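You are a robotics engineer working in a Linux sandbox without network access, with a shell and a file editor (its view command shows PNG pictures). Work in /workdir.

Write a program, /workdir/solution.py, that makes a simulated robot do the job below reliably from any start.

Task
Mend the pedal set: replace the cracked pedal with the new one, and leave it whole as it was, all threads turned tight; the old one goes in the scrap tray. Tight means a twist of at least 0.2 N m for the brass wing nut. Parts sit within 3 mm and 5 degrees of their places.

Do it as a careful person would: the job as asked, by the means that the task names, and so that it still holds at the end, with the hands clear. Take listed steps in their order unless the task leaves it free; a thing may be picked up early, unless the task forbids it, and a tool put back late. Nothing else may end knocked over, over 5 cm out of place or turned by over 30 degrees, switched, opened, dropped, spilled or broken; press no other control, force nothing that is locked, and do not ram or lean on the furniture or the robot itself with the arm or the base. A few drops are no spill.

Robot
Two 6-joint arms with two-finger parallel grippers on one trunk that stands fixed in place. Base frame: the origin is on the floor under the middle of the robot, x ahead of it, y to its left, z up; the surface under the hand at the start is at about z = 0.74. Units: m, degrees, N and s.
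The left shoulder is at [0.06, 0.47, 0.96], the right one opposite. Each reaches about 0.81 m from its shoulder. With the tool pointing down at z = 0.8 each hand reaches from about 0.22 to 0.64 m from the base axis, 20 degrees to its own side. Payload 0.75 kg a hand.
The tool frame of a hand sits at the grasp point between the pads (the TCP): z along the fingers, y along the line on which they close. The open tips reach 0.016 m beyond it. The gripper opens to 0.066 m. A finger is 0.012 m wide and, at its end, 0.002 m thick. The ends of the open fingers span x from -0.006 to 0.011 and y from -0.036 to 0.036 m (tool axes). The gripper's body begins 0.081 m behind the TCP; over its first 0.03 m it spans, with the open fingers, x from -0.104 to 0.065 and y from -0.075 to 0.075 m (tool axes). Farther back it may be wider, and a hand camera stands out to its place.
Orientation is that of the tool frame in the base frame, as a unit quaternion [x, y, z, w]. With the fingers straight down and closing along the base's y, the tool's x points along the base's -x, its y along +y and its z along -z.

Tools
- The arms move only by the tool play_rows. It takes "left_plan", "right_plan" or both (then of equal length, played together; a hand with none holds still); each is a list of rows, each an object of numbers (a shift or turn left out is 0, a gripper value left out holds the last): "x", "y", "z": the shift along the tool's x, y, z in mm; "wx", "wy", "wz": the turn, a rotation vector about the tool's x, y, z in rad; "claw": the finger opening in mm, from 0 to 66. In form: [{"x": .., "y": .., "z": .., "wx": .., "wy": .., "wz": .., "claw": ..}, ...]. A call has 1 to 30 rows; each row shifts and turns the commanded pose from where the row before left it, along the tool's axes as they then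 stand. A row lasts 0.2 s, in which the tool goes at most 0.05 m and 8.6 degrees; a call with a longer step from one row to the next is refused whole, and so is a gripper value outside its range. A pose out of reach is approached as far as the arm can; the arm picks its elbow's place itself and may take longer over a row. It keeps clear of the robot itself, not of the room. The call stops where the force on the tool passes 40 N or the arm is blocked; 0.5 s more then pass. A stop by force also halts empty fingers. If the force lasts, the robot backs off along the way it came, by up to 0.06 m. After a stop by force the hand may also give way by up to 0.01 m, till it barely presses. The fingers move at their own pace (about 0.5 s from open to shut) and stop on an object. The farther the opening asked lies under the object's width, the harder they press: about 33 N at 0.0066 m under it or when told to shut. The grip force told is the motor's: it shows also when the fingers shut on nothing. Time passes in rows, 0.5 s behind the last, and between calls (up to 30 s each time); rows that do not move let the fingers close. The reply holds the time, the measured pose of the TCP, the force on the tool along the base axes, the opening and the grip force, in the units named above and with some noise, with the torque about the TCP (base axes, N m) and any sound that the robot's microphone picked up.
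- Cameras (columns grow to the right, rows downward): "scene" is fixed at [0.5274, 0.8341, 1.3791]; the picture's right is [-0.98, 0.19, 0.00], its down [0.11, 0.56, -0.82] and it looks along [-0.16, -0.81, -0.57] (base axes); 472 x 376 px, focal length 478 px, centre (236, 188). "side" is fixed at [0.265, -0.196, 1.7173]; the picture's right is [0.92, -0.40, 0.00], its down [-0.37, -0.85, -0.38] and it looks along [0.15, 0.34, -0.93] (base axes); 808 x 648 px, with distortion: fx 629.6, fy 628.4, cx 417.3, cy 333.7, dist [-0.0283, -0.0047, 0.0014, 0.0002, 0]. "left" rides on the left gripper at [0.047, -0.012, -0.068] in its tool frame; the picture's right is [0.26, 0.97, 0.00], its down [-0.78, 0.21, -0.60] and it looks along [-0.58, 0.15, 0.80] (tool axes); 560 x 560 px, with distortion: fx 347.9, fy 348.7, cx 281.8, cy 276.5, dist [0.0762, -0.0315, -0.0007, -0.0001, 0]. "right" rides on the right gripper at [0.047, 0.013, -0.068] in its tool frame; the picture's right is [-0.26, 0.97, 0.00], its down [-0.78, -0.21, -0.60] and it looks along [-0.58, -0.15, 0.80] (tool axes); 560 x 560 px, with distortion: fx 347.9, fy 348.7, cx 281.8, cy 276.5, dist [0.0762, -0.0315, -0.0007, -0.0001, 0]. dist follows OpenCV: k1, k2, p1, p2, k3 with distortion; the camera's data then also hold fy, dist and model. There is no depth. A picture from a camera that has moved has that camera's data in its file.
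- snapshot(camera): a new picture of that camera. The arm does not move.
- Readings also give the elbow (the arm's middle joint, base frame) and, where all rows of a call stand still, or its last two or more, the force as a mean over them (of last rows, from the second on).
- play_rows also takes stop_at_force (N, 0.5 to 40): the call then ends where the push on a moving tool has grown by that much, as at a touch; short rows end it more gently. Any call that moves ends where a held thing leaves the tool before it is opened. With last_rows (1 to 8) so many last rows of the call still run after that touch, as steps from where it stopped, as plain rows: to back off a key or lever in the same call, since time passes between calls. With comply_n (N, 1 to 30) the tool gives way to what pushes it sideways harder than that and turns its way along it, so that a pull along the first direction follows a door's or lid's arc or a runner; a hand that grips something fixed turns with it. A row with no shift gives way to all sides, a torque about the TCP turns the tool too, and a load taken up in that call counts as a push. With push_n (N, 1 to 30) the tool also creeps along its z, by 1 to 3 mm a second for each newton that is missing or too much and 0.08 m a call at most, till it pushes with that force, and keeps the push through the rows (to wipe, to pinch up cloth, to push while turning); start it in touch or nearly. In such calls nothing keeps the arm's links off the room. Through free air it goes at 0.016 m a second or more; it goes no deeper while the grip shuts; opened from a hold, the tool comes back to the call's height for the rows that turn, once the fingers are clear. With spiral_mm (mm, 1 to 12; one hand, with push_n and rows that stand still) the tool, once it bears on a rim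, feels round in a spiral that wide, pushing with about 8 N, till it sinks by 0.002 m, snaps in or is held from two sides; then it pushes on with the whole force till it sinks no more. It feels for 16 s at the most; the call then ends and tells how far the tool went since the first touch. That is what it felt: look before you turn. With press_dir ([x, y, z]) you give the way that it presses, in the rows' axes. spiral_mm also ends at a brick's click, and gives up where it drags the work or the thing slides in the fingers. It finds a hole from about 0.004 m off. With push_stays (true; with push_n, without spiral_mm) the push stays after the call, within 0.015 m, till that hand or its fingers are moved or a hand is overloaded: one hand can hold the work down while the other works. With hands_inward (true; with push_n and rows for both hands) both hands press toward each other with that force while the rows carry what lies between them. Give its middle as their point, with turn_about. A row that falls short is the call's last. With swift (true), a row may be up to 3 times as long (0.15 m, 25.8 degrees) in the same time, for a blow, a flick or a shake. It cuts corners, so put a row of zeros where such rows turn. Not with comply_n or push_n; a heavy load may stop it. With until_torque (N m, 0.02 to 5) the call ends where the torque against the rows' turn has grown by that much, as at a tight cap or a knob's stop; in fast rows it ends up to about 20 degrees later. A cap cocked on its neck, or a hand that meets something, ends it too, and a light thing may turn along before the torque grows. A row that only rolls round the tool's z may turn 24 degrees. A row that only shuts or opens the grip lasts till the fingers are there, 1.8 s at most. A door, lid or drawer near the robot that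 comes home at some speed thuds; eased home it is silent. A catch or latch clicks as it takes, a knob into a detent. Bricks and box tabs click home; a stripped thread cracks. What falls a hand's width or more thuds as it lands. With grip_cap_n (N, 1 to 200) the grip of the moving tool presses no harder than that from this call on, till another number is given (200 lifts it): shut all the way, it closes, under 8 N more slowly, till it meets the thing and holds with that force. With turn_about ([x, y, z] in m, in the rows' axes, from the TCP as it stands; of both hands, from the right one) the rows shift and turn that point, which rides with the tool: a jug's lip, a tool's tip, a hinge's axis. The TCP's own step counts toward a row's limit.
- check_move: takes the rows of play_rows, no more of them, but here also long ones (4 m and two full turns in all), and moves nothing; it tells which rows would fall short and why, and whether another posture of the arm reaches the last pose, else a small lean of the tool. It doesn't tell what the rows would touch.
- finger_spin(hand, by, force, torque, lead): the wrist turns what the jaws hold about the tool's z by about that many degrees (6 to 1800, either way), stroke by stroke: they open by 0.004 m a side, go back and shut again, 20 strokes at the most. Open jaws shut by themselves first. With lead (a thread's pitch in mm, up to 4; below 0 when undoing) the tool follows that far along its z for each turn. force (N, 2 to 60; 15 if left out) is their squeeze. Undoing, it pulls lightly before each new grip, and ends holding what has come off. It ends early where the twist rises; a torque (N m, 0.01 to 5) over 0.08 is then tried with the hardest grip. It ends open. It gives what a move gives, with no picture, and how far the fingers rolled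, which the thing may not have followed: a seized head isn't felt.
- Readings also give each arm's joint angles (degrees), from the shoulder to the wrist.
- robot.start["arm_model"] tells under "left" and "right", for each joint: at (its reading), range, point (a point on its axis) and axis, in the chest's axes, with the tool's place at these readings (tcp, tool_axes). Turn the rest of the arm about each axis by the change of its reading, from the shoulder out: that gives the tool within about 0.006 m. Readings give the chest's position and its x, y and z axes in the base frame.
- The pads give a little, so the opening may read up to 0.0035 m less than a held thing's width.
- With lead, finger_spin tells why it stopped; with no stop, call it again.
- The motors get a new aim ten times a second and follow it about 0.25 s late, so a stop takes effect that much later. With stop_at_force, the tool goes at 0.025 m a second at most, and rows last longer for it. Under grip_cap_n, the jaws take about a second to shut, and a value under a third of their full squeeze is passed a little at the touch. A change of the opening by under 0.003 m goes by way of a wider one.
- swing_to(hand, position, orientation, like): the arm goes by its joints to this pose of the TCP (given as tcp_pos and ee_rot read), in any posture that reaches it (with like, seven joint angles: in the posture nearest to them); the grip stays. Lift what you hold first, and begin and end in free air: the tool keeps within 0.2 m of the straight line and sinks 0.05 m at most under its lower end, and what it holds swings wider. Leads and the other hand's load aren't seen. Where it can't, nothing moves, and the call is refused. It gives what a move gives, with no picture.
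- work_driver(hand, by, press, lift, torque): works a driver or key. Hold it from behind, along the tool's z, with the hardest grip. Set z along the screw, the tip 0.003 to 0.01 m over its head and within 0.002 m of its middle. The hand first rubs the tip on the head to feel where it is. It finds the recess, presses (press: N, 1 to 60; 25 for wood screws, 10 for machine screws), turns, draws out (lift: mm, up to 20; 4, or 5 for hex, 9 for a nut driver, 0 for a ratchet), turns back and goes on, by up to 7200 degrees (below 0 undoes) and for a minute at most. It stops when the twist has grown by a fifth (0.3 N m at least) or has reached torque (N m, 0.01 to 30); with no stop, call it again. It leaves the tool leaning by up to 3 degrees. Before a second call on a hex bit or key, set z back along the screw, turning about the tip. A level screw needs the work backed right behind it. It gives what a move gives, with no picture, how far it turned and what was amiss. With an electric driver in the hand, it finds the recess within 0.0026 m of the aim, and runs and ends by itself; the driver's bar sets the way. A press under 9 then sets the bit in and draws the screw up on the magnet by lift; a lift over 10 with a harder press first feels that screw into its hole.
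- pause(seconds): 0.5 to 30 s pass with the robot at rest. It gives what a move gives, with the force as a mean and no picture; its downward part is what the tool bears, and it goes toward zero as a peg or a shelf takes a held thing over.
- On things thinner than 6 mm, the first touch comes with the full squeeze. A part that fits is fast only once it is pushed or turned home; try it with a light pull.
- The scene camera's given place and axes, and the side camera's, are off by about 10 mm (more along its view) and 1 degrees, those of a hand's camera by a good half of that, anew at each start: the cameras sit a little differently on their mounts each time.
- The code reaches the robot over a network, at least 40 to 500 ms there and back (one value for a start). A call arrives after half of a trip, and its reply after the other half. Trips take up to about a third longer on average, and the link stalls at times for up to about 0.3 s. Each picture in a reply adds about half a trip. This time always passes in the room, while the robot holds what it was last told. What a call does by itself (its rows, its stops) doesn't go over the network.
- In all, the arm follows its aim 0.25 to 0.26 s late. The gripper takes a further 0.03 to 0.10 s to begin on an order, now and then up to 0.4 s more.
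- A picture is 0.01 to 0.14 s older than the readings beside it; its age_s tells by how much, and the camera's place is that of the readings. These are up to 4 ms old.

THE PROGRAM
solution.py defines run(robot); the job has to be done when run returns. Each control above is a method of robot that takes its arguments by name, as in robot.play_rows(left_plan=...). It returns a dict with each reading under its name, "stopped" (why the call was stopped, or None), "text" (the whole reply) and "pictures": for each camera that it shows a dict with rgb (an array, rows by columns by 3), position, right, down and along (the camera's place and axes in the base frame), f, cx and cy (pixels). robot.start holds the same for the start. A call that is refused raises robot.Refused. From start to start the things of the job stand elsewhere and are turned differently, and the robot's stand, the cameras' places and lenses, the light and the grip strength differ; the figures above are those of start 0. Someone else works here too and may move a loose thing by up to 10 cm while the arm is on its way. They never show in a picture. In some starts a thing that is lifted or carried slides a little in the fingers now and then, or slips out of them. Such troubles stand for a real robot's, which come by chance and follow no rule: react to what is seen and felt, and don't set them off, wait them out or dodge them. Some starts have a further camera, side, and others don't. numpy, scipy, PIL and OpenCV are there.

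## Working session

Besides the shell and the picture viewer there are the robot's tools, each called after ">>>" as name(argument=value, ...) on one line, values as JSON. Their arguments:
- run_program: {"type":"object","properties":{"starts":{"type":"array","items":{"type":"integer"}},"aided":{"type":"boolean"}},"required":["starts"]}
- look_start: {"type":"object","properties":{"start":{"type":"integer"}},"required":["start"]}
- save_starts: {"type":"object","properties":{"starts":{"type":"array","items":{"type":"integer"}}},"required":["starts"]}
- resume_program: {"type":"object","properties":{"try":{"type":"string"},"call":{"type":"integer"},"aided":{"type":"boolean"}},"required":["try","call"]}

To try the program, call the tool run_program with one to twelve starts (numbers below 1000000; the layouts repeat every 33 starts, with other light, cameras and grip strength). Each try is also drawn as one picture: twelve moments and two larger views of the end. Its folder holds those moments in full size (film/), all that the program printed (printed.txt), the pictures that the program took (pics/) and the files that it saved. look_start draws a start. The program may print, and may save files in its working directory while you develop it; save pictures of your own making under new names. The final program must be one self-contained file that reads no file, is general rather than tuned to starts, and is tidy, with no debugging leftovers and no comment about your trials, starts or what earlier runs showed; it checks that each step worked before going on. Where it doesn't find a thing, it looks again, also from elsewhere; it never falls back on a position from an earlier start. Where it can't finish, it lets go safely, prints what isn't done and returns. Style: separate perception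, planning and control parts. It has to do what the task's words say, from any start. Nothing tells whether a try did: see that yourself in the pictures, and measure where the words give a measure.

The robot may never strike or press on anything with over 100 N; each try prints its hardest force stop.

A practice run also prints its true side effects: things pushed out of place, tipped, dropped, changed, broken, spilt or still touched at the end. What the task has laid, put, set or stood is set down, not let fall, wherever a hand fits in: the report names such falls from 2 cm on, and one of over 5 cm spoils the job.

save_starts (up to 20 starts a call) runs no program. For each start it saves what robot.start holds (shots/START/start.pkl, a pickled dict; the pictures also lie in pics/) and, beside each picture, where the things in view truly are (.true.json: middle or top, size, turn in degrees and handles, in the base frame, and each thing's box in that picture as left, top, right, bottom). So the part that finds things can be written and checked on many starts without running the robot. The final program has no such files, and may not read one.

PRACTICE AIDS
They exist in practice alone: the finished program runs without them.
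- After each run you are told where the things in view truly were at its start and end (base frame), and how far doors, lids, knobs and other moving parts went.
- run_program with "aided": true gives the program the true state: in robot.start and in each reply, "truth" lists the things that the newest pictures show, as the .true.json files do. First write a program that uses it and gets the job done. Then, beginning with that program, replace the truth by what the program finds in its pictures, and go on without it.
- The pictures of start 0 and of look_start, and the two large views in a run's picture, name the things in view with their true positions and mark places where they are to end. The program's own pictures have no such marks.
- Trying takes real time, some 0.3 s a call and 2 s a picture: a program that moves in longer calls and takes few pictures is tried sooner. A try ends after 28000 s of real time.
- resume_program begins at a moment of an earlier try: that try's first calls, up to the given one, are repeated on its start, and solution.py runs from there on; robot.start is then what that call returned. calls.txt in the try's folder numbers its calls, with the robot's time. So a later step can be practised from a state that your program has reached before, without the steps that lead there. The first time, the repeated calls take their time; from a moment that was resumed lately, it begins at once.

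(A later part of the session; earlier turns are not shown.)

```bash
cd /workdir && ls && wc -l src/*.py && cat build.py && cat e.py && cat devlib.py
```

```text
build.py
close.pkl
ctl.py
dev.py
devlib.py
dry.py
e.py
e2.py
ed.py
fing.py
fing2.py
fing3.py
fm.pkl
fr.npy
fr.py
g.npy
g1.pkl
g1.py
g2.pkl
g2.py
g3.py
g4.pkl
g4.py
geo.py
mont.py
nom.pkl
p1.py
p2.py
p3.py
p4.py
p5.py
pics
reach.py
runs
shots
solution.py
src
src_bak3
src_bak4
src_bak5
start0
t1.py
t10.py
t11.py
t12.py
t13.py
t14.py
t15.py
t16.py
t17.py
t18.py
t19.py
t2.py
t20.py
t21.py
t22.py
t23.py
t24.py
t25.py
t26.py
t27.py
t28.py
t29.py
t3.py
t30.py
t31.py
t32.py
t33.py
t34.py
t4.py
t5.py
t6.py
t7.py
t8.py
t9.py
tab.py
tr.sh
v
vis.py
vl.py
vv.py
x28.py
xl.py
xlib.py
   143 src/a_geometry.py
   253 src/b_vision.py
   208 src/c_models.py
   293 src/d_finding.py
    80 src/e_hand_eye.py
    54 src/g_scene.py
   253 src/h_planning.py
   219 src/m_arm.py
   279 src/n_skills.py
   114 src/o_fitting.py
   107 src/p_threads.py
   264 src/r_job.py
  2267 total
import glob,sys,base64,zlib
HEAD='''from dataclasses import dataclass, replace
from itertools import islice, product
from typing import NamedTuple

import cv2
import numpy as np
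from scipy.optimize import least_squares
from scipy.spatial.transform import Rotation

'''
def source(extra=()):
    out=HEAD+''.join(open(f).read() for f in sorted(glob.glob('src/*.py')))
    for f in extra:
        if f.endswith('.pkl'): out+='STATE=%r\n'%base64.b64encode(zlib.compress(open(f,'rb').read())).decode()
        else: out+=open(f).read()
    return out
if __name__=='__main__': open('solution.py','w').write(source(sys.argv[1:]).rstrip()+'\n')
def run(robot):
    import time
    R=Spy(robot)
    try:
        J=restore(R) if 'STATE' in globals() else Job(R); J.k=getattr(J,'k',0)
        for words,step,*a in J.steps()[J.k:]:
            R.tag=step.__name__+''.join('_'+x.replace(' ','') for x in a)
            print('==',R.tag,'call',R.n,'t %.0f'%R.last['t'],'cpu %.0f'%time.process_time())
            J.attempt(step,*a); J.k+=1; checkpoint(R,J,str(J.k))
        J.clear_hands()
        _print('done',R.n,'t %.0f'%R.last['t'])
    except Exception as e:
        import traceback; print(traceback.format_exc()[-900:]); _print('FAILED',R.tag,R.n,repr(e)[:150])
        for A in J.hands.arms.values(): A.load=None; A.look()
    finally: R.dump()
# ---- dev only ----
import pickle,base64,zlib
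np.set_printoptions(precision=2,suppress=True,linewidth=200)
class Spy:
    """counts calls, logs pictures"""
    def __init__(s,robot,n=0): s.robot=robot; s.start=robot.start; s.n=n; s.log=[]; s.last=robot.start; s.Refused=robot.Refused; s.truth={}; s.tag=''; s.note(robot.start)
    def note(s,r):
        new={}
        for t in r.get('truth') or []: new.setdefault(t['name'],[]).append(t)
        s.truth.update(new)
    def __getattr__(s,name):
        if name.startswith('__'): raise AttributeError(name)
        def f(**k):
            s.n+=1; r=getattr(s.robot,name)(**k); s.note(r)
            if name=='snapshot': s.log.append(dict(tag=s.tag,cam=k['camera'],pic=r['pictures'][k['camera']],n=s.n,truth=r.get('truth'),r={a:b for a,b in s.last.items() if a not in('pictures','text','truth')}))
            elif 'left_tcp_pos' in r:
                s.last=r; x=s.extra()
                if x: print('  [%d]'%s.n,*x)
            return r
        return f
    def extra(s): return [l for l in s.last['text'].split('\n') if l.strip() and not l.startswith(('left_','right_','chest','t:','left joints','right joints','stops so far'))]
    def dump(s): pickle.dump(s.log,open('log.pkl','wb'))
    def T(s,name,k=0):
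        t=s.truth[name][k]; return level(*t['centre'][:2],BENCH,rad(t['yaw']))
    def tell(s,*names):
        for n in names:
            for t in s.truth.get(n,[]): print('    truth',n,t.get('centre'),t.get('size'),t.get('yaw'),t.get('tilt'),t.get('foot_top_z'))
_look=Arm.look
def _logged(self):
    v=_look(self); self.robot.log[-1].update(joints=v.joints,width=v.width,offsets=self.offsets.copy(),mount=self.mount.copy(),tool=v.tool); return v
Arm.look=_logged
class _P(pickle.Pickler):
    def persistent_id(s,o): return 'robot' if isinstance(o,Spy) else None
    def reducer_override(s,o):
        if isinstance(o,type) and globals().get(o.__name__) is o and o.__module__==Spy.__module__: return (eval,('__import__("builtins")._G["%s"]'%o.__name__,))
        return NotImplemented
class _U(pickle.Unpickler):
    def persistent_load(s,i): return s.spy
import builtins,io; builtins._G=globals()
def checkpoint(spy,state,name):
    with open(f'state_{name}.pkl','wb') as f: _P(f).dump((spy.n,spy.truth,state))
    print('CHECKPOINT',name,'call',spy.n)
def restore(spy):
    u=_U(io.BytesIO(zlib.decompress(base64.b64decode(STATE)))); u.spy=spy; spy.n,t,state=u.load(); t.update(spy.truth); spy.truth=t; return state
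def show(A,tag='',H=np.eye(4)):
    T=inv(H)@A.pose; print(tag,'p',T[:3,3]*1e3,'z',np.degrees(T[:2,2]),'yaw %.1f'%np.degrees(np.arctan2(-T[1,0],-T[0,0])),'F',A.force,'T',A.torque,'w',A.width)
DEBUG=2
_out=open('trace.txt','w'); _print=print
def print(*a,**k): _print(*a,file=_out,flush=True,**k)
def stages(robot,names,first=None):
    R=Spy(robot); import time
    try:
        J=restore(R) if 'STATE' in globals() else Job(R)
        for name,f in names:
            print('==',name,'call',R.n,'t %.0f'%R.last['t'],'cpu %.0f'%time.process_time()); R.tag=name; f(J)
            if name[0]!='_': checkpoint(R,J,name)
        _print('done',R.n,'t %.0f'%R.last['t'])
    except Exception as e:
        import traceback; print(traceback.format_exc()[-900:]); _print('FAILED',R.tag,R.n,repr(e)[:150])
    finally: R.dump()
```

```bash
cd /workdir && cat src/r_job.py
```

```text
# ======================================================================================
# The job
# ======================================================================================


class Job:
    def __init__(self, robot):
        self.hands = Hands(robot)
        self.scene = self.hands.scene
        self.home = self.work = None
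        self.spots = {}

    def steps(self):
        """What is to be done, in order: each step in words, as a method and its arguments."""
        return [("find the things", self.survey),
                ("draw the pedal set and the new pedal within reach", self.arrange),
                ("find room for the parts", self.choose_spots),
                *((f"take off the {name}", self.take_off, name)
                  for name in ("left nut", "right nut", "cover", "bar")),
                ("put the cracked pedal in the scrap tray", self.scrap_pedal),
                *((f"put in the {name}", self.put_in, name) for name in ("new pedal", "bar", "cover")),
                *((f"screw on the {name}", self.fasten, name) for name in ("left nut", "right nut")),
                ("slide the pedal set back to where it stood", self.restore)]

    def attempt(self, step, *arguments):
        for _ in range(6):
            try:
                return step(*arguments)
            except Retry as trouble:
                reason = str(trouble)
                print(f"again: {reason}")
                if isinstance(trouble, Lost):
                    if DEBUG: self.lost = (trouble.arm, trouble.name, trouble.last); checkpoint(trouble.arm.robot, self, 'drop%d' % trouble.arm.robot.n)
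                    self.hands.find_again(trouble.arm, trouble.name, trouble.last)
        raise Stuck(reason)

    def survey(self):
        hands, scene = self.hands, self.scene
        views = hands.calibrate(hands.use("left"), "housing")
        scene.poses["housing"] = right_way_round(views, scene.poses["housing"])
        dull = [slot for view in views for slot in dull_slots(view, scene.poses["housing"])]
        if len(dull) > 2 and SLOT not in dull:
            raise Stuck("the new pedal is not a spare for the cracked one")
        hands.calibrate(hands.use("right"), "tray")
        hands.seek(hands.use("right"), "new pedal")
        shared = min(("new pedal", "housing"), key=lambda name: abs(scene.poses[name][1, 3]))
        self.attempt(hands.agree, shared, {"housing": "left", "tray": "right", "new pedal": "right"})
        hands.map_bench()
        self.home, self.work = scene.poses["housing"], work_pose(scene, hands.arms["right"])
        if DEBUG: print(' front', scene.bench.front, 'work', self.work[:2, 3] * 1e3)

    def move_housing(self, goal, within):
        """Slide the closed housing to the goal by the cover's handle."""
        hands, scene = self.hands, self.scene
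        for _ in range(3):
            start = scene.poses["housing"]
            if apart(start, goal) < within:
                return
            route, gap = best_route(scene.bench, start, goal, scene.things("housing"))
            stations = [(pose, []) for pose in (start, route[len(route) // 2], route[-4], goal)]
            choices = list(grips(HOUSING, (0, -10, 10, -20, 20), (0, -8, 8)))
            for hand, arm in hands.arms.items():
                if (grip := choose_grip(arm, HOUSING, choices, stations)[1]) is not None:
                    break
            else:
                raise Stuck("the housing is out of reach")
            if DEBUG: print(' route gap', gap, len(route), hand)
            hands.slide(hands.use(hand), "housing", grip, route, 0.8 * within)
            hands.still_there(arm, "housing")
            if DEBUG: print(' housing off', untwist(inv(goal) @ scene.poses["housing"]) * 1e3)
        if apart(scene.poses["housing"], goal) > 0.012:
            raise Retry("the housing has not got to its place")

    def pedal_grip(self, pose, others, clearance):
        """The grip by which the right hand can bring a pedal from the bench into its slot."""
        return choose_grip(self.hands.arms["right"], PEDAL, grips(PEDAL, flip_cost=3),
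                           [(pose, others), (self.work @ self.scene.seat("new pedal"), [])],
                           clearance)[1]

    def plan_lift(self, name, later):
        """Grip and place for lifting a pedal to where it is easy to take `later`, or None."""
        arm, scene = self.hands.arms["right"], self.scene
        pose, others = scene.poses[name], scene.things(name)
        choices = [choice for choice in grips(PEDAL, range(-30, 31, 10))
                   if grip_works(arm, PEDAL, pose @ choice[1], others)]
        goals = places(scene.bench, arm, PEDAL, later, pose, rad([-90, 90, -80, 100, -100, 80]))
        for goal in islice(goals, 200 if choices else 0):
            _, grip = choose_grip(arm, PEDAL, choices, [(pose, others), (goal, others)])
            if grip is not None and self.pedal_grip(goal, later, 0.011) is not None:
                return grip, goal
        return None

    def fetch_pedal(self, name, route):
        """Bring a pedal into the right hand's reach and out of the housing's route, if it can be."""
        hands, scene = self.hands, self.scene
        swept = [(scene.kind("housing").shape, pose) for pose in route]
        for _ in range(6):
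            pose, later = scene.poses[name], scene.things(name) + swept
            room = scene.bench.distance_from(swept)[scene.bench.footprint([(PEDAL.shape, pose)]) > 0]
            if room.min(initial=1) > 0.007 and self.pedal_grip(pose, later, 0.004) is not None:
                return True
            if plan := self.plan_lift(name, later):
                arm, (grip, goal) = hands.use("right"), plan
                if DEBUG: print(' stage to', goal[:2, 3], np.degrees(yaw_of(goal)), untwist(inv(PEDAL.grip) @ grip))
                hands.grasp(arm, name, grip)
                hands.lift(arm)
                hands.lay(arm, goal)
            elif plan := plan_slide(scene.bench, hands.arms, pose, scene.things(name)):
                hand, grip, way = plan
                if DEBUG: print(' draw', hand, untwist(inv(PEDAL.grip) @ grip), way[-1][:2, 3], np.degrees(yaw_of(way[-1])))
                hands.slide(hands.use(hand), name, grip, way)
            else:
                break
            hands.seek(hands.use("right"), name)
        return False

    def arrange(self):
        """Bring the new pedal and the housing to where the hands work best."""
        hands, scene = self.hands, self.scene
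        plan = (scene.bench, scene.poses["housing"], self.work)
        route, _ = best_route(*plan, scene.things("housing", "new pedal"))
        fetched = self.fetch_pedal("new pedal", route)
        if not fetched and best_route(*plan, scene.things("housing"))[1] < 0.003:
            raise Stuck("the new pedal is in the way and out of reach")
        self.move_housing(self.work, 0.006)
        hands.calibrate(hands.use("right"), "housing")
        if not self.fetch_pedal("new pedal", [scene.poses["housing"]]):
            raise Stuck("the new pedal is out of reach")

    def choose_spots(self):
        """Choose where on the bench the parts wait."""
        hands, scene = self.hands, self.scene
        left = hands.use("left")
        patch = np.array(list(product((0.28, 0.45, 0.6), (0.12, 0.24, 0.36), [BENCH])))
        for T in islice(overviews(left, patch, 0.3), 2):
            hands.look(left, T)
        hands.seek(left, "housing")
        pedal = scene.poses["new pedal"]
        grip = self.pedal_grip(pedal, scene.things("new pedal"), 0.001)
        fingers = [] if grip is None else [apply(pedal @ grip, hand_points(PEDAL.opening))]
        for clearance in (0.011, 0.005):
            self.spots = plan_spots(scene, hands.arms, ("cover", "bar", "left nut", "right nut"),
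                                    scene.things(), fingers, clearance)
            if self.spots:
                if DEBUG: print(' spots', clearance, [(n, s[0][:2, 3], round(np.degrees(yaw_of(s[0])))) for n, s in self.spots.items()])
                return
        raise Stuck("there is no room for the parts")

    def set_aside(self, arm):
        """Lay the held part on its spot, the way round that suits the hand."""
        spot, grip = self.spots[arm.load]
        if yaw_of(inv(grip) @ inv(arm.held)) ** 2 > (np.pi / 2) ** 2 and KINDS[arm.load] is not COVER:
            spot = spot @ HALF_TURN
        self.hands.lay(arm, spot)

    def take_off(self, name):
        hands, scene, kind = self.hands, self.scene, KINDS[name]
        arm, spot = hands.use(HAND_FOR[name]), self.spots[name][0]
        if name not in scene.seated:
            if norm((scene.poses[name] - spot)[:2, 3]) < 0.01:
                return
            self.pick_up(name)
        elif kind is NUT:
            unscrew(hands, arm, name)
            hands.lift(arm)
        else:
            hands.grasp(arm, name, self.spots[name][1])
            hands.lift(arm)
        self.set_aside(arm)

    def scrap_pedal(self):
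        hands, scene, name = self.hands, self.scene, "old pedal"
        arm = hands.use("right")
        tray = hands.seek(arm, "tray")
        hands.seek(arm, "housing")
        plans = []
        for yaw in (np.pi / 2, -np.pi / 2):
            inside = level(0, 0, TRAY_FLOOR, yaw) @ shift(-0.0065, 0.03)
            stations = [(scene.pose(name), []), (tray @ inside, scene.things("tray"))]
            plans.append((*choose_grip(arm, PEDAL, grips(PEDAL, (0, -10, 10, -20, 20), flip_cost=1),
                                       stations), inside))
        _, grip, inside = min(plans, key=lambda plan: plan[0])
        if grip is None:
            raise Stuck("the tray is out of reach")
        hands.grasp(arm, name, grip)
        hands.lift(arm)
        hands.carry(arm, at_height(tray @ inside, CARRY_HEIGHT - BENCH))
        if not is_below(hands.look(arm), TRAY, tray):
            self.fit(arm)
            raise Retry("the tray was not where it had been")
        hands.lay(arm, tray @ inside)

    def fit(self, arm):
        name = arm.load
        if not insert(self.hands, arm, np.eye(4)):
            raise Stuck(f"the {name} does not go in")
        self.hands.let_go(arm, name)

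    def pick_up(self, name):
        """Take a part from the bench by a grip that also fits at its place."""
        hands, scene, kind = self.hands, self.scene, KINDS[name]
        arm, pose = hands.arms[HAND_FOR[name]], scene.poses[name]
        stations = [(pose, scene.things(name))] + [(scene.place(name), [])] * (kind is not NUT)
        choices = nut_grips(ON) if kind is NUT else grips(kind, flip_cost=3 * (kind is PEDAL))
        _, grip = choose_grip(arm, kind, choices, stations, 0.001)
        if grip is None:
            raise Stuck(f"the {name} cannot be taken from where it lies")
        hands.grasp(arm, name, grip)
        hands.lift(arm)
        return pose

    def put_in(self, name):
        hands, scene, kind = self.hands, self.scene, KINDS[name]
        if name in scene.seated:
            return
        arm = hands.use(HAND_FOR[name])
        hands.seek(arm, "housing")
        hands.seek(arm, name)
        if kind is PEDAL and not self.fetch_pedal(name, [scene.poses["housing"]]):
            raise Stuck(f"the {name} is out of reach")
        pose = self.pick_up(name)
        if not insert(hands, arm, thread_start(arm, scene.place(name)) if kind is NUT else np.eye(4)):
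            hands.lay(arm, pose)
            raise Retry(f"the {name} does not go in")
        hands.let_go(arm, name)

    def fasten(self, name):
        self.put_in(name)
        screw_on(self.hands, self.hands.use(HAND_FOR[name]), name)

    def restore(self):
        self.hands.seek(self.hands.use("left"), "housing")
        self.move_housing(self.home, 0.0022)

    def clear_hands(self):
        """Set down what is still held, let go, and draw both hands back."""
        hands, scene = self.hands, self.scene
        for arm in hands.arms.values():
            if arm.load not in (None, "housing"):
                try:
                    hands.lift(arm)
                    pose = upright(arm.load_pose)
                    hands.lay(arm, next(places(scene.bench, arm, KINDS[arm.load], scene.things(),
                                               pose, yaw_of(pose) + SQUARE_YAWS), pose))
                except Lost as trouble:
                    print(f"Besides, {trouble}.")
            arm.load = None
            arm.relax()
            arm.claw(min(arm.width + 0.015, OPEN))
            hands.park(arm)


def run(robot):
    job = Job(robot)
    steps = job.steps()
    try:
        while steps:
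            job.attempt(*steps[0][1:])
            steps.pop(0)
    except (Stuck, robot.Refused) as trouble:
        print(f"Stopped: {trouble}. Not done: {'; '.join(step[0] for step in steps)}.")
    job.clear_hands()
```

```bash
cd /workdir && cat src/n_skills.py
```

```text
# ======================================================================================
# Control: looking, taking and laying down
# ======================================================================================

CARRY_HEIGHT = BENCH + STUD_TOP + 0.012


class Hands:
    """Both arms, and what they can do with any of the things."""

    def __init__(self, robot):
        self.scene = Scene()
        self.arms = {hand: Arm(robot, hand) for hand in ("left", "right")}
        self.calibrated = set()
        self.early_views = []           # kept until the two arms agree on where things are
        for hand, arm in self.arms.items():
            view = View(robot.start["pictures"][hand])
            view.joints, view.width = arm.joints, arm.width
            arm.mount = find_mount(hand, [view], arm.width)[0]
            arm.lens = arm.settle(view)

    def park(self, arm):
        T = downward([0.3, arm.chain.shoulder[1], 1.0])
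        if norm((T - arm.pose)[:3, 3]) > 0.03:
            arm.travel(T, BENCH + 0.19)

    def use(self, hand):
        """The arm, with the other one out of its way."""
        self.park(self.arms["left" if hand == "right" else "right"])
        return self.arms[hand]

    def look(self, arm, T=None):
        """A view, from T if that is given; it also tells how a held thing now sits."""
        if T is not None:
            arm.travel(T)
            if not arm.load and arm.width < OPEN - 0.003:
                arm.claw(OPEN)
        view = arm.look()
        view.front = self.scene.bench.front
        if arm.load:
            arm.held = find_held(view, KINDS[arm.load], arm.held)
            hide_held(view, KINDS[arm.load], arm.held)
        if self.early_views is None:
            self.scene.bench.note(view)
        else:
            self.early_views.append((arm, view))
        return view

    def seek(self, arm, name):
        """Find a thing on the bench: where it was, or else anywhere in the zone."""
        kind, guess = self.scene.kind(name), self.scene.poses.get(name)
        jitter = STEADY if arm.hand in self.calibrated else SHAKY
        turn = rad(80) if guess is not None and name in ("housing", "cover") else np.pi
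        if guess is None and (seen := find(arm.lens, kind, jitter=SHAKY)):
            guess = seen.pose
        patch = np.array(list(product((-0.13, 0.13), (-0.13, 0.0, 0.13), [0.0])))
        stations = sorted((np.array([0.45, y, BENCH]) for y in (-0.26, -0.03, 0.2)),
                          key=lambda p: abs(p[1] - (arm.chain.shoulder[1] / 2 if guess is None
                                                    else guess[1, 3])))
        aimed = guess is not None
        for _ in range(7):
            if not aimed and not stations:
                break
            points = (apply(guess, kind.shape.corners).reshape(-1, 3) if aimed
                      else stations.pop(0) + patch)
            distance = 0.17 if kind is NUT and aimed else 0.29
            seen = None
            for T in islice(overviews(arm, points, distance), 2):
                seen = find(self.look(arm, T), kind, guess, 0.13 if aimed else 0.25, turn, jitter,
                            self.scene.twins(name))
                if seen:
                    break
            if DEBUG: print(' seek', name, aimed, seen and (seen.pose[:2, 3] * 1e3, '%.1f' % np.degrees(yaw_of(seen.pose)), '%.2f' % seen.whole))
            if seen and (seen.whole > 0.85 or aimed and norm((seen.pose - guess)[:2, 3]) < 0.02):
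                self.scene.poses[name] = seen.pose
                self.scene.bench.claim(kind.shape, seen.pose)
                return seen.pose
            aimed, guess = seen is not None, seen.pose if seen else guess
        raise Stuck(f"the {name} is not to be found")

    def calibrate(self, arm, name):
        """Learn the camera's mount and the joints' offsets from views all round a thing."""
        kind = self.scene.kind(name)
        for _ in range(3):
            guess = self.seek(arm, name)
            views = [self.look(arm, T) for T in calibration_views(arm, apply(guess, [0, 0, 0.04]))]
            if len(views) < 4:
                break
            arm.mount = find_mount(arm.hand, views, arm.width)[0]
            result = find_offsets(arm.chain, arm.mount, arm.offsets,
                                  [arm.settle(view) for view in views], kind, guess)
            if result:
                arm.offsets, self.scene.poses[name] = result
                self.calibrated.add(arm.hand)
                return [arm.settle(view) for view in views]
        raise Stuck(f"the {arm.hand} hand's camera gives no steady view of the {name}")

    def agree(self, name, seen_by):
        """Let both arms see one thing, and set their first joints' offsets so that they agree.

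        `seen_by` tells for each thing which hand has found it.
        """
        scene, arms = self.scene, self.arms
        right = self.seek(self.use("right"), name)
        left = self.seek(self.use("left"), name)
        turns = first_joint_offsets([arms["left"].chain, arms["right"].chain], [left, right])
        if turns is None:
            raise Retry(f"the hands do not agree where the {name} is")
        moves = {}
        for hand, turn in zip(("left", "right"), turns):
            before = arms[hand].pose
            arms[hand].offsets[0] += turn
            moves[hand] = arms[hand].pose @ inv(before)
        for thing, hand in {**seen_by, name: "left"}.items():
            scene.poses[thing] = moves[hand] @ scene.poses[thing]

    def map_bench(self):
        """Find the bench's front edge, and begin the map of the bench with the views so far."""
        scene, arm = self.scene, self.use("left")
        strip = np.array(list(product((0.2, 0.33), (0.0, 0.15, 0.3), [BENCH])))
        further = overviews(arm, strip, 0.29)
        while not (front := front_edge([arm.settle(view) for arm, view in self.early_views])):
            if (T := next(further, None)) is None:
                raise Stuck("the edge of the bench is not to be found")
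            self.look(arm, T)
        scene.bench = BenchMap(front)
        for shape, pose in scene.things():
            scene.bench.claim(shape, pose)
        for _, view in self.early_views:
            view.front = front
            scene.bench.note(view)
        self.early_views = None

    def still_there(self, arm, name):
        """Look from close by whether a thing is where it was, and note its exact place."""
        scene, view = self.scene, self.look(arm)
        whole = "housing" if name in scene.seated else name
        kind, guess = scene.kind(whole), scene.poses[whole]
        if whole == "housing":
            pose, fit = track([view], kind.shape, guess, (20, 12, 8, 5, 3, 2))
            if DEBUG: print('  track share %.2f n %d' % (fit.share, fit.count), fit.x * 1e3, fit.spread * 1e3)
            pose = pose if fit.share > 0.6 and fit.count > 30 else None
        else:
            seen = find(view, kind, guess, 0.02, rad(12))
            pose = seen.pose if seen and apart(seen.pose, guess) < 0.012 + 0.03 * (kind is NUT) else None
            if DEBUG and seen: print('  recheck', name, untwist(inv(guess) @ seen.pose)[[0, 1, 5]] * 1e3)
        if pose is None:
            hover, width = arm.pose, arm.width
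            pose = self.seek(arm, whole)
            if norm(untwist(inv(guess) @ pose) * [1, 1, 1, 0.1, 0.1, 0.1]) > 0.006:
                return False
            arm.claw(min(width, OPEN))
            arm.travel(hover)
        scene.poses[whole] = pose
        return name == whole or KINDS[name] is not NUT or self.nut_as_known(arm, view, name)

    def nut_as_known(self, arm, view, name):
        """Note exactly how a nut sits on its stud; True if its wings point the way they did."""
        scene, guess = self.scene, self.scene.pose(name)
        pose = find_seated_nut(view, guess)
        if pose is None or norm((pose - scene.place(name))[:2, 3]) > 0.005:
            raise Lost(arm, name, guess)
        scene.askew[name] = inv(scene.place(name)) @ pose
        return abs(yaw_of(inv(guess) @ pose)) < rad(15)

    def reach_round(self, arm, name, grip):
        """Bring the open fingers round a thing."""
        arm.claw(KINDS[name].opening)
        arm.travel(raised(self.scene.pose(name) @ grip, HOVER))
        if not self.still_there(arm, name):
            raise Retry(f"the {name} was not where it had been")
        T = self.scene.pose(name) @ grip
        arm.go(raised(T, 0.022), within=0.0012)
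        arm.strain[:] = 0
        arm.go(T, step=0.006)
        if not arm.stopped and arm.miss(T) < 0.008:
            arm.go(T, within=0.001, step=0.006)
        if DEBUG: print('  reach', name, untwist(inv(T) @ arm.pose) * 1e3)
        if arm.stopped or arm.miss(T) > 0.004:
            arm.relax()
            arm.go(raised(T, HOVER), step=0.02)
            raise Retry(f"the fingers do not get round the {name}")

    def pinch(self, arm, name):
        """Shut the fingers, and make sure that the thing is between them."""
        arm.claw(0)
        arm.strain[:] = 0
        if DEBUG > 1: print('  width', arm.width)
        if abs(arm.width - KINDS[name].width) > 0.003:
            self.let_go(arm, name)
            raise Retry(f"the fingers did not get the {name}")

    def grasp(self, arm, name, grip):
        self.reach_round(arm, name, grip)
        self.pinch(arm, name)
        held, wanted = inv(arm.pose) @ self.scene.pose(name), inv(grip)
        arm.load = name
        arm.held = shift(held[0, 3] - wanted[0, 3], 0, held[2, 3] - wanted[2, 3]) @ wanted

    def let_go(self, arm, name):
        arm.claw(np.clip(arm.width + 0.012, KINDS[name].opening, OPEN))
        arm.go(raised(arm.pose, HOVER), step=0.02)

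    def lift(self, arm):
        """Lift what is held straight up, until it is above all else."""
        self.scene.forget(arm.load)
        arm.go(raised(arm.pose, CARRY_HEIGHT - arm.load_pose[2, 3]), step=0.01)
        self.look(arm)
        self.ease_up(arm, CARRY_HEIGHT)

    def ease_up(self, arm, z):
        """Raise the held part by small steps and keep it level, so that it does not bind."""
        for _ in range(12):
            pose = arm.load_pose
            if pose[2, 3] > z - 0.007:
                return
            arm.bring(raised(upright(pose), min(pose[2, 3] + 0.01, z) - BENCH), step=0.003)
            if DEBUG: print('   ease', (arm.load_pose - pose)[:3, 3] * 1e3, arm.force)
            if arm.resistance(0) > 0.012:
                arm.relax()
            self.look(arm)
        name = arm.load
        arm.relax()
        self.let_go(arm, name)
        raise Stuck(f"the {name} has jammed")

    def carry(self, arm, pose):
        """Bring the held thing to a pose, high enough on the way."""
        T = pose @ inv(arm.held)
        arm.travel(T, CARRY_HEIGHT + T[2, 3] - pose[2, 3], 0.025)

    def lay(self, arm, pose):
        name = arm.load
        self.carry(arm, raised(pose, 0.03))
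        self.look(arm)
        arm.bring(raised(pose, 0.008), within=0.0015, step=0.01)
        arm.bring(raised(pose, -0.0005), step=0.003)
        if arm.load_pose[2, 3] - pose[2, 3] > 0.002:
            arm.bring(raised(pose, -0.0005), step=0.003)
        if DEBUG: print('  lay', name, untwist(inv(pose) @ arm.load_pose) * 1e3, arm.force)
        self.scene.poses[name] = pose
        self.let_go(arm, name)

    def slide(self, arm, name, grip, route, within=0.004):
        """Slide a thing over the bench along a route that begins where it lies."""
        def holding(pose):
            T = pose @ inv(arm.held)
            return raised(T, arm.pose[2, 3] - T[2, 3])

        self.grasp(arm, name, grip)
        off = inv(route[0]) @ self.scene.poses[name]
        way = [pose @ blend(off, np.eye(4), k / len(route)) for k, pose in enumerate(route[1:], 2)]
        for part in np.array_split(way, (len(way) + 1) // 2):
            arm.go_by([holding(pose) for pose in part], step=0.008)
            if DEBUG > 1: print('   slide', untwist(inv(part[-1]) @ arm.load_pose) * 1e3, arm.force, np.degrees(arm.strain), arm.width)
        square, back = arm.held, unit((route[-2] - route[-1])[:3, 3])
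        for sweeps_left in range(4, -1, -1) if name == "housing" else ():
            arm.held = inv(arm.pose) @ find_dragged(arm.look(), HOUSING, arm.load_pose)
            if DEBUG: print('  slid', name, untwist(inv(route[-1]) @ arm.load_pose) * 1e3, arm.force, arm.width, arm.resistance(0))
            if (apart(arm.load_pose, route[-1]) < within or not sweeps_left
                    or abs(yaw_of(inv(square) @ arm.held)) > rad(6)):
                break
            run_up = 0.75 * RUN_IN + 2 * min(arm.resistance(0), 0.02)
            arm.go_by([shift(*(run_up * back)) @ holding(route[-1]), holding(route[-1])], step=0.008)
        self.scene.poses[name] = upright(arm.load_pose)
        arm.relax()
        self.let_go(arm, name)

    def find_again(self, arm, name, last):
        """Withdraw the hand that has lost a part, and see where that has come to lie."""
        scene = self.scene
        arm.relax()
        arm.go(raised(arm.pose, HOVER), step=0.02)
        if DEBUG: print(' LOST', name, last[:3, 3], apply(inv(scene.poses['housing']), last[:3, 3]))
        scene.forget(name)
        scene.poses[name] = upright(last)
        self.seek(arm, name)
```

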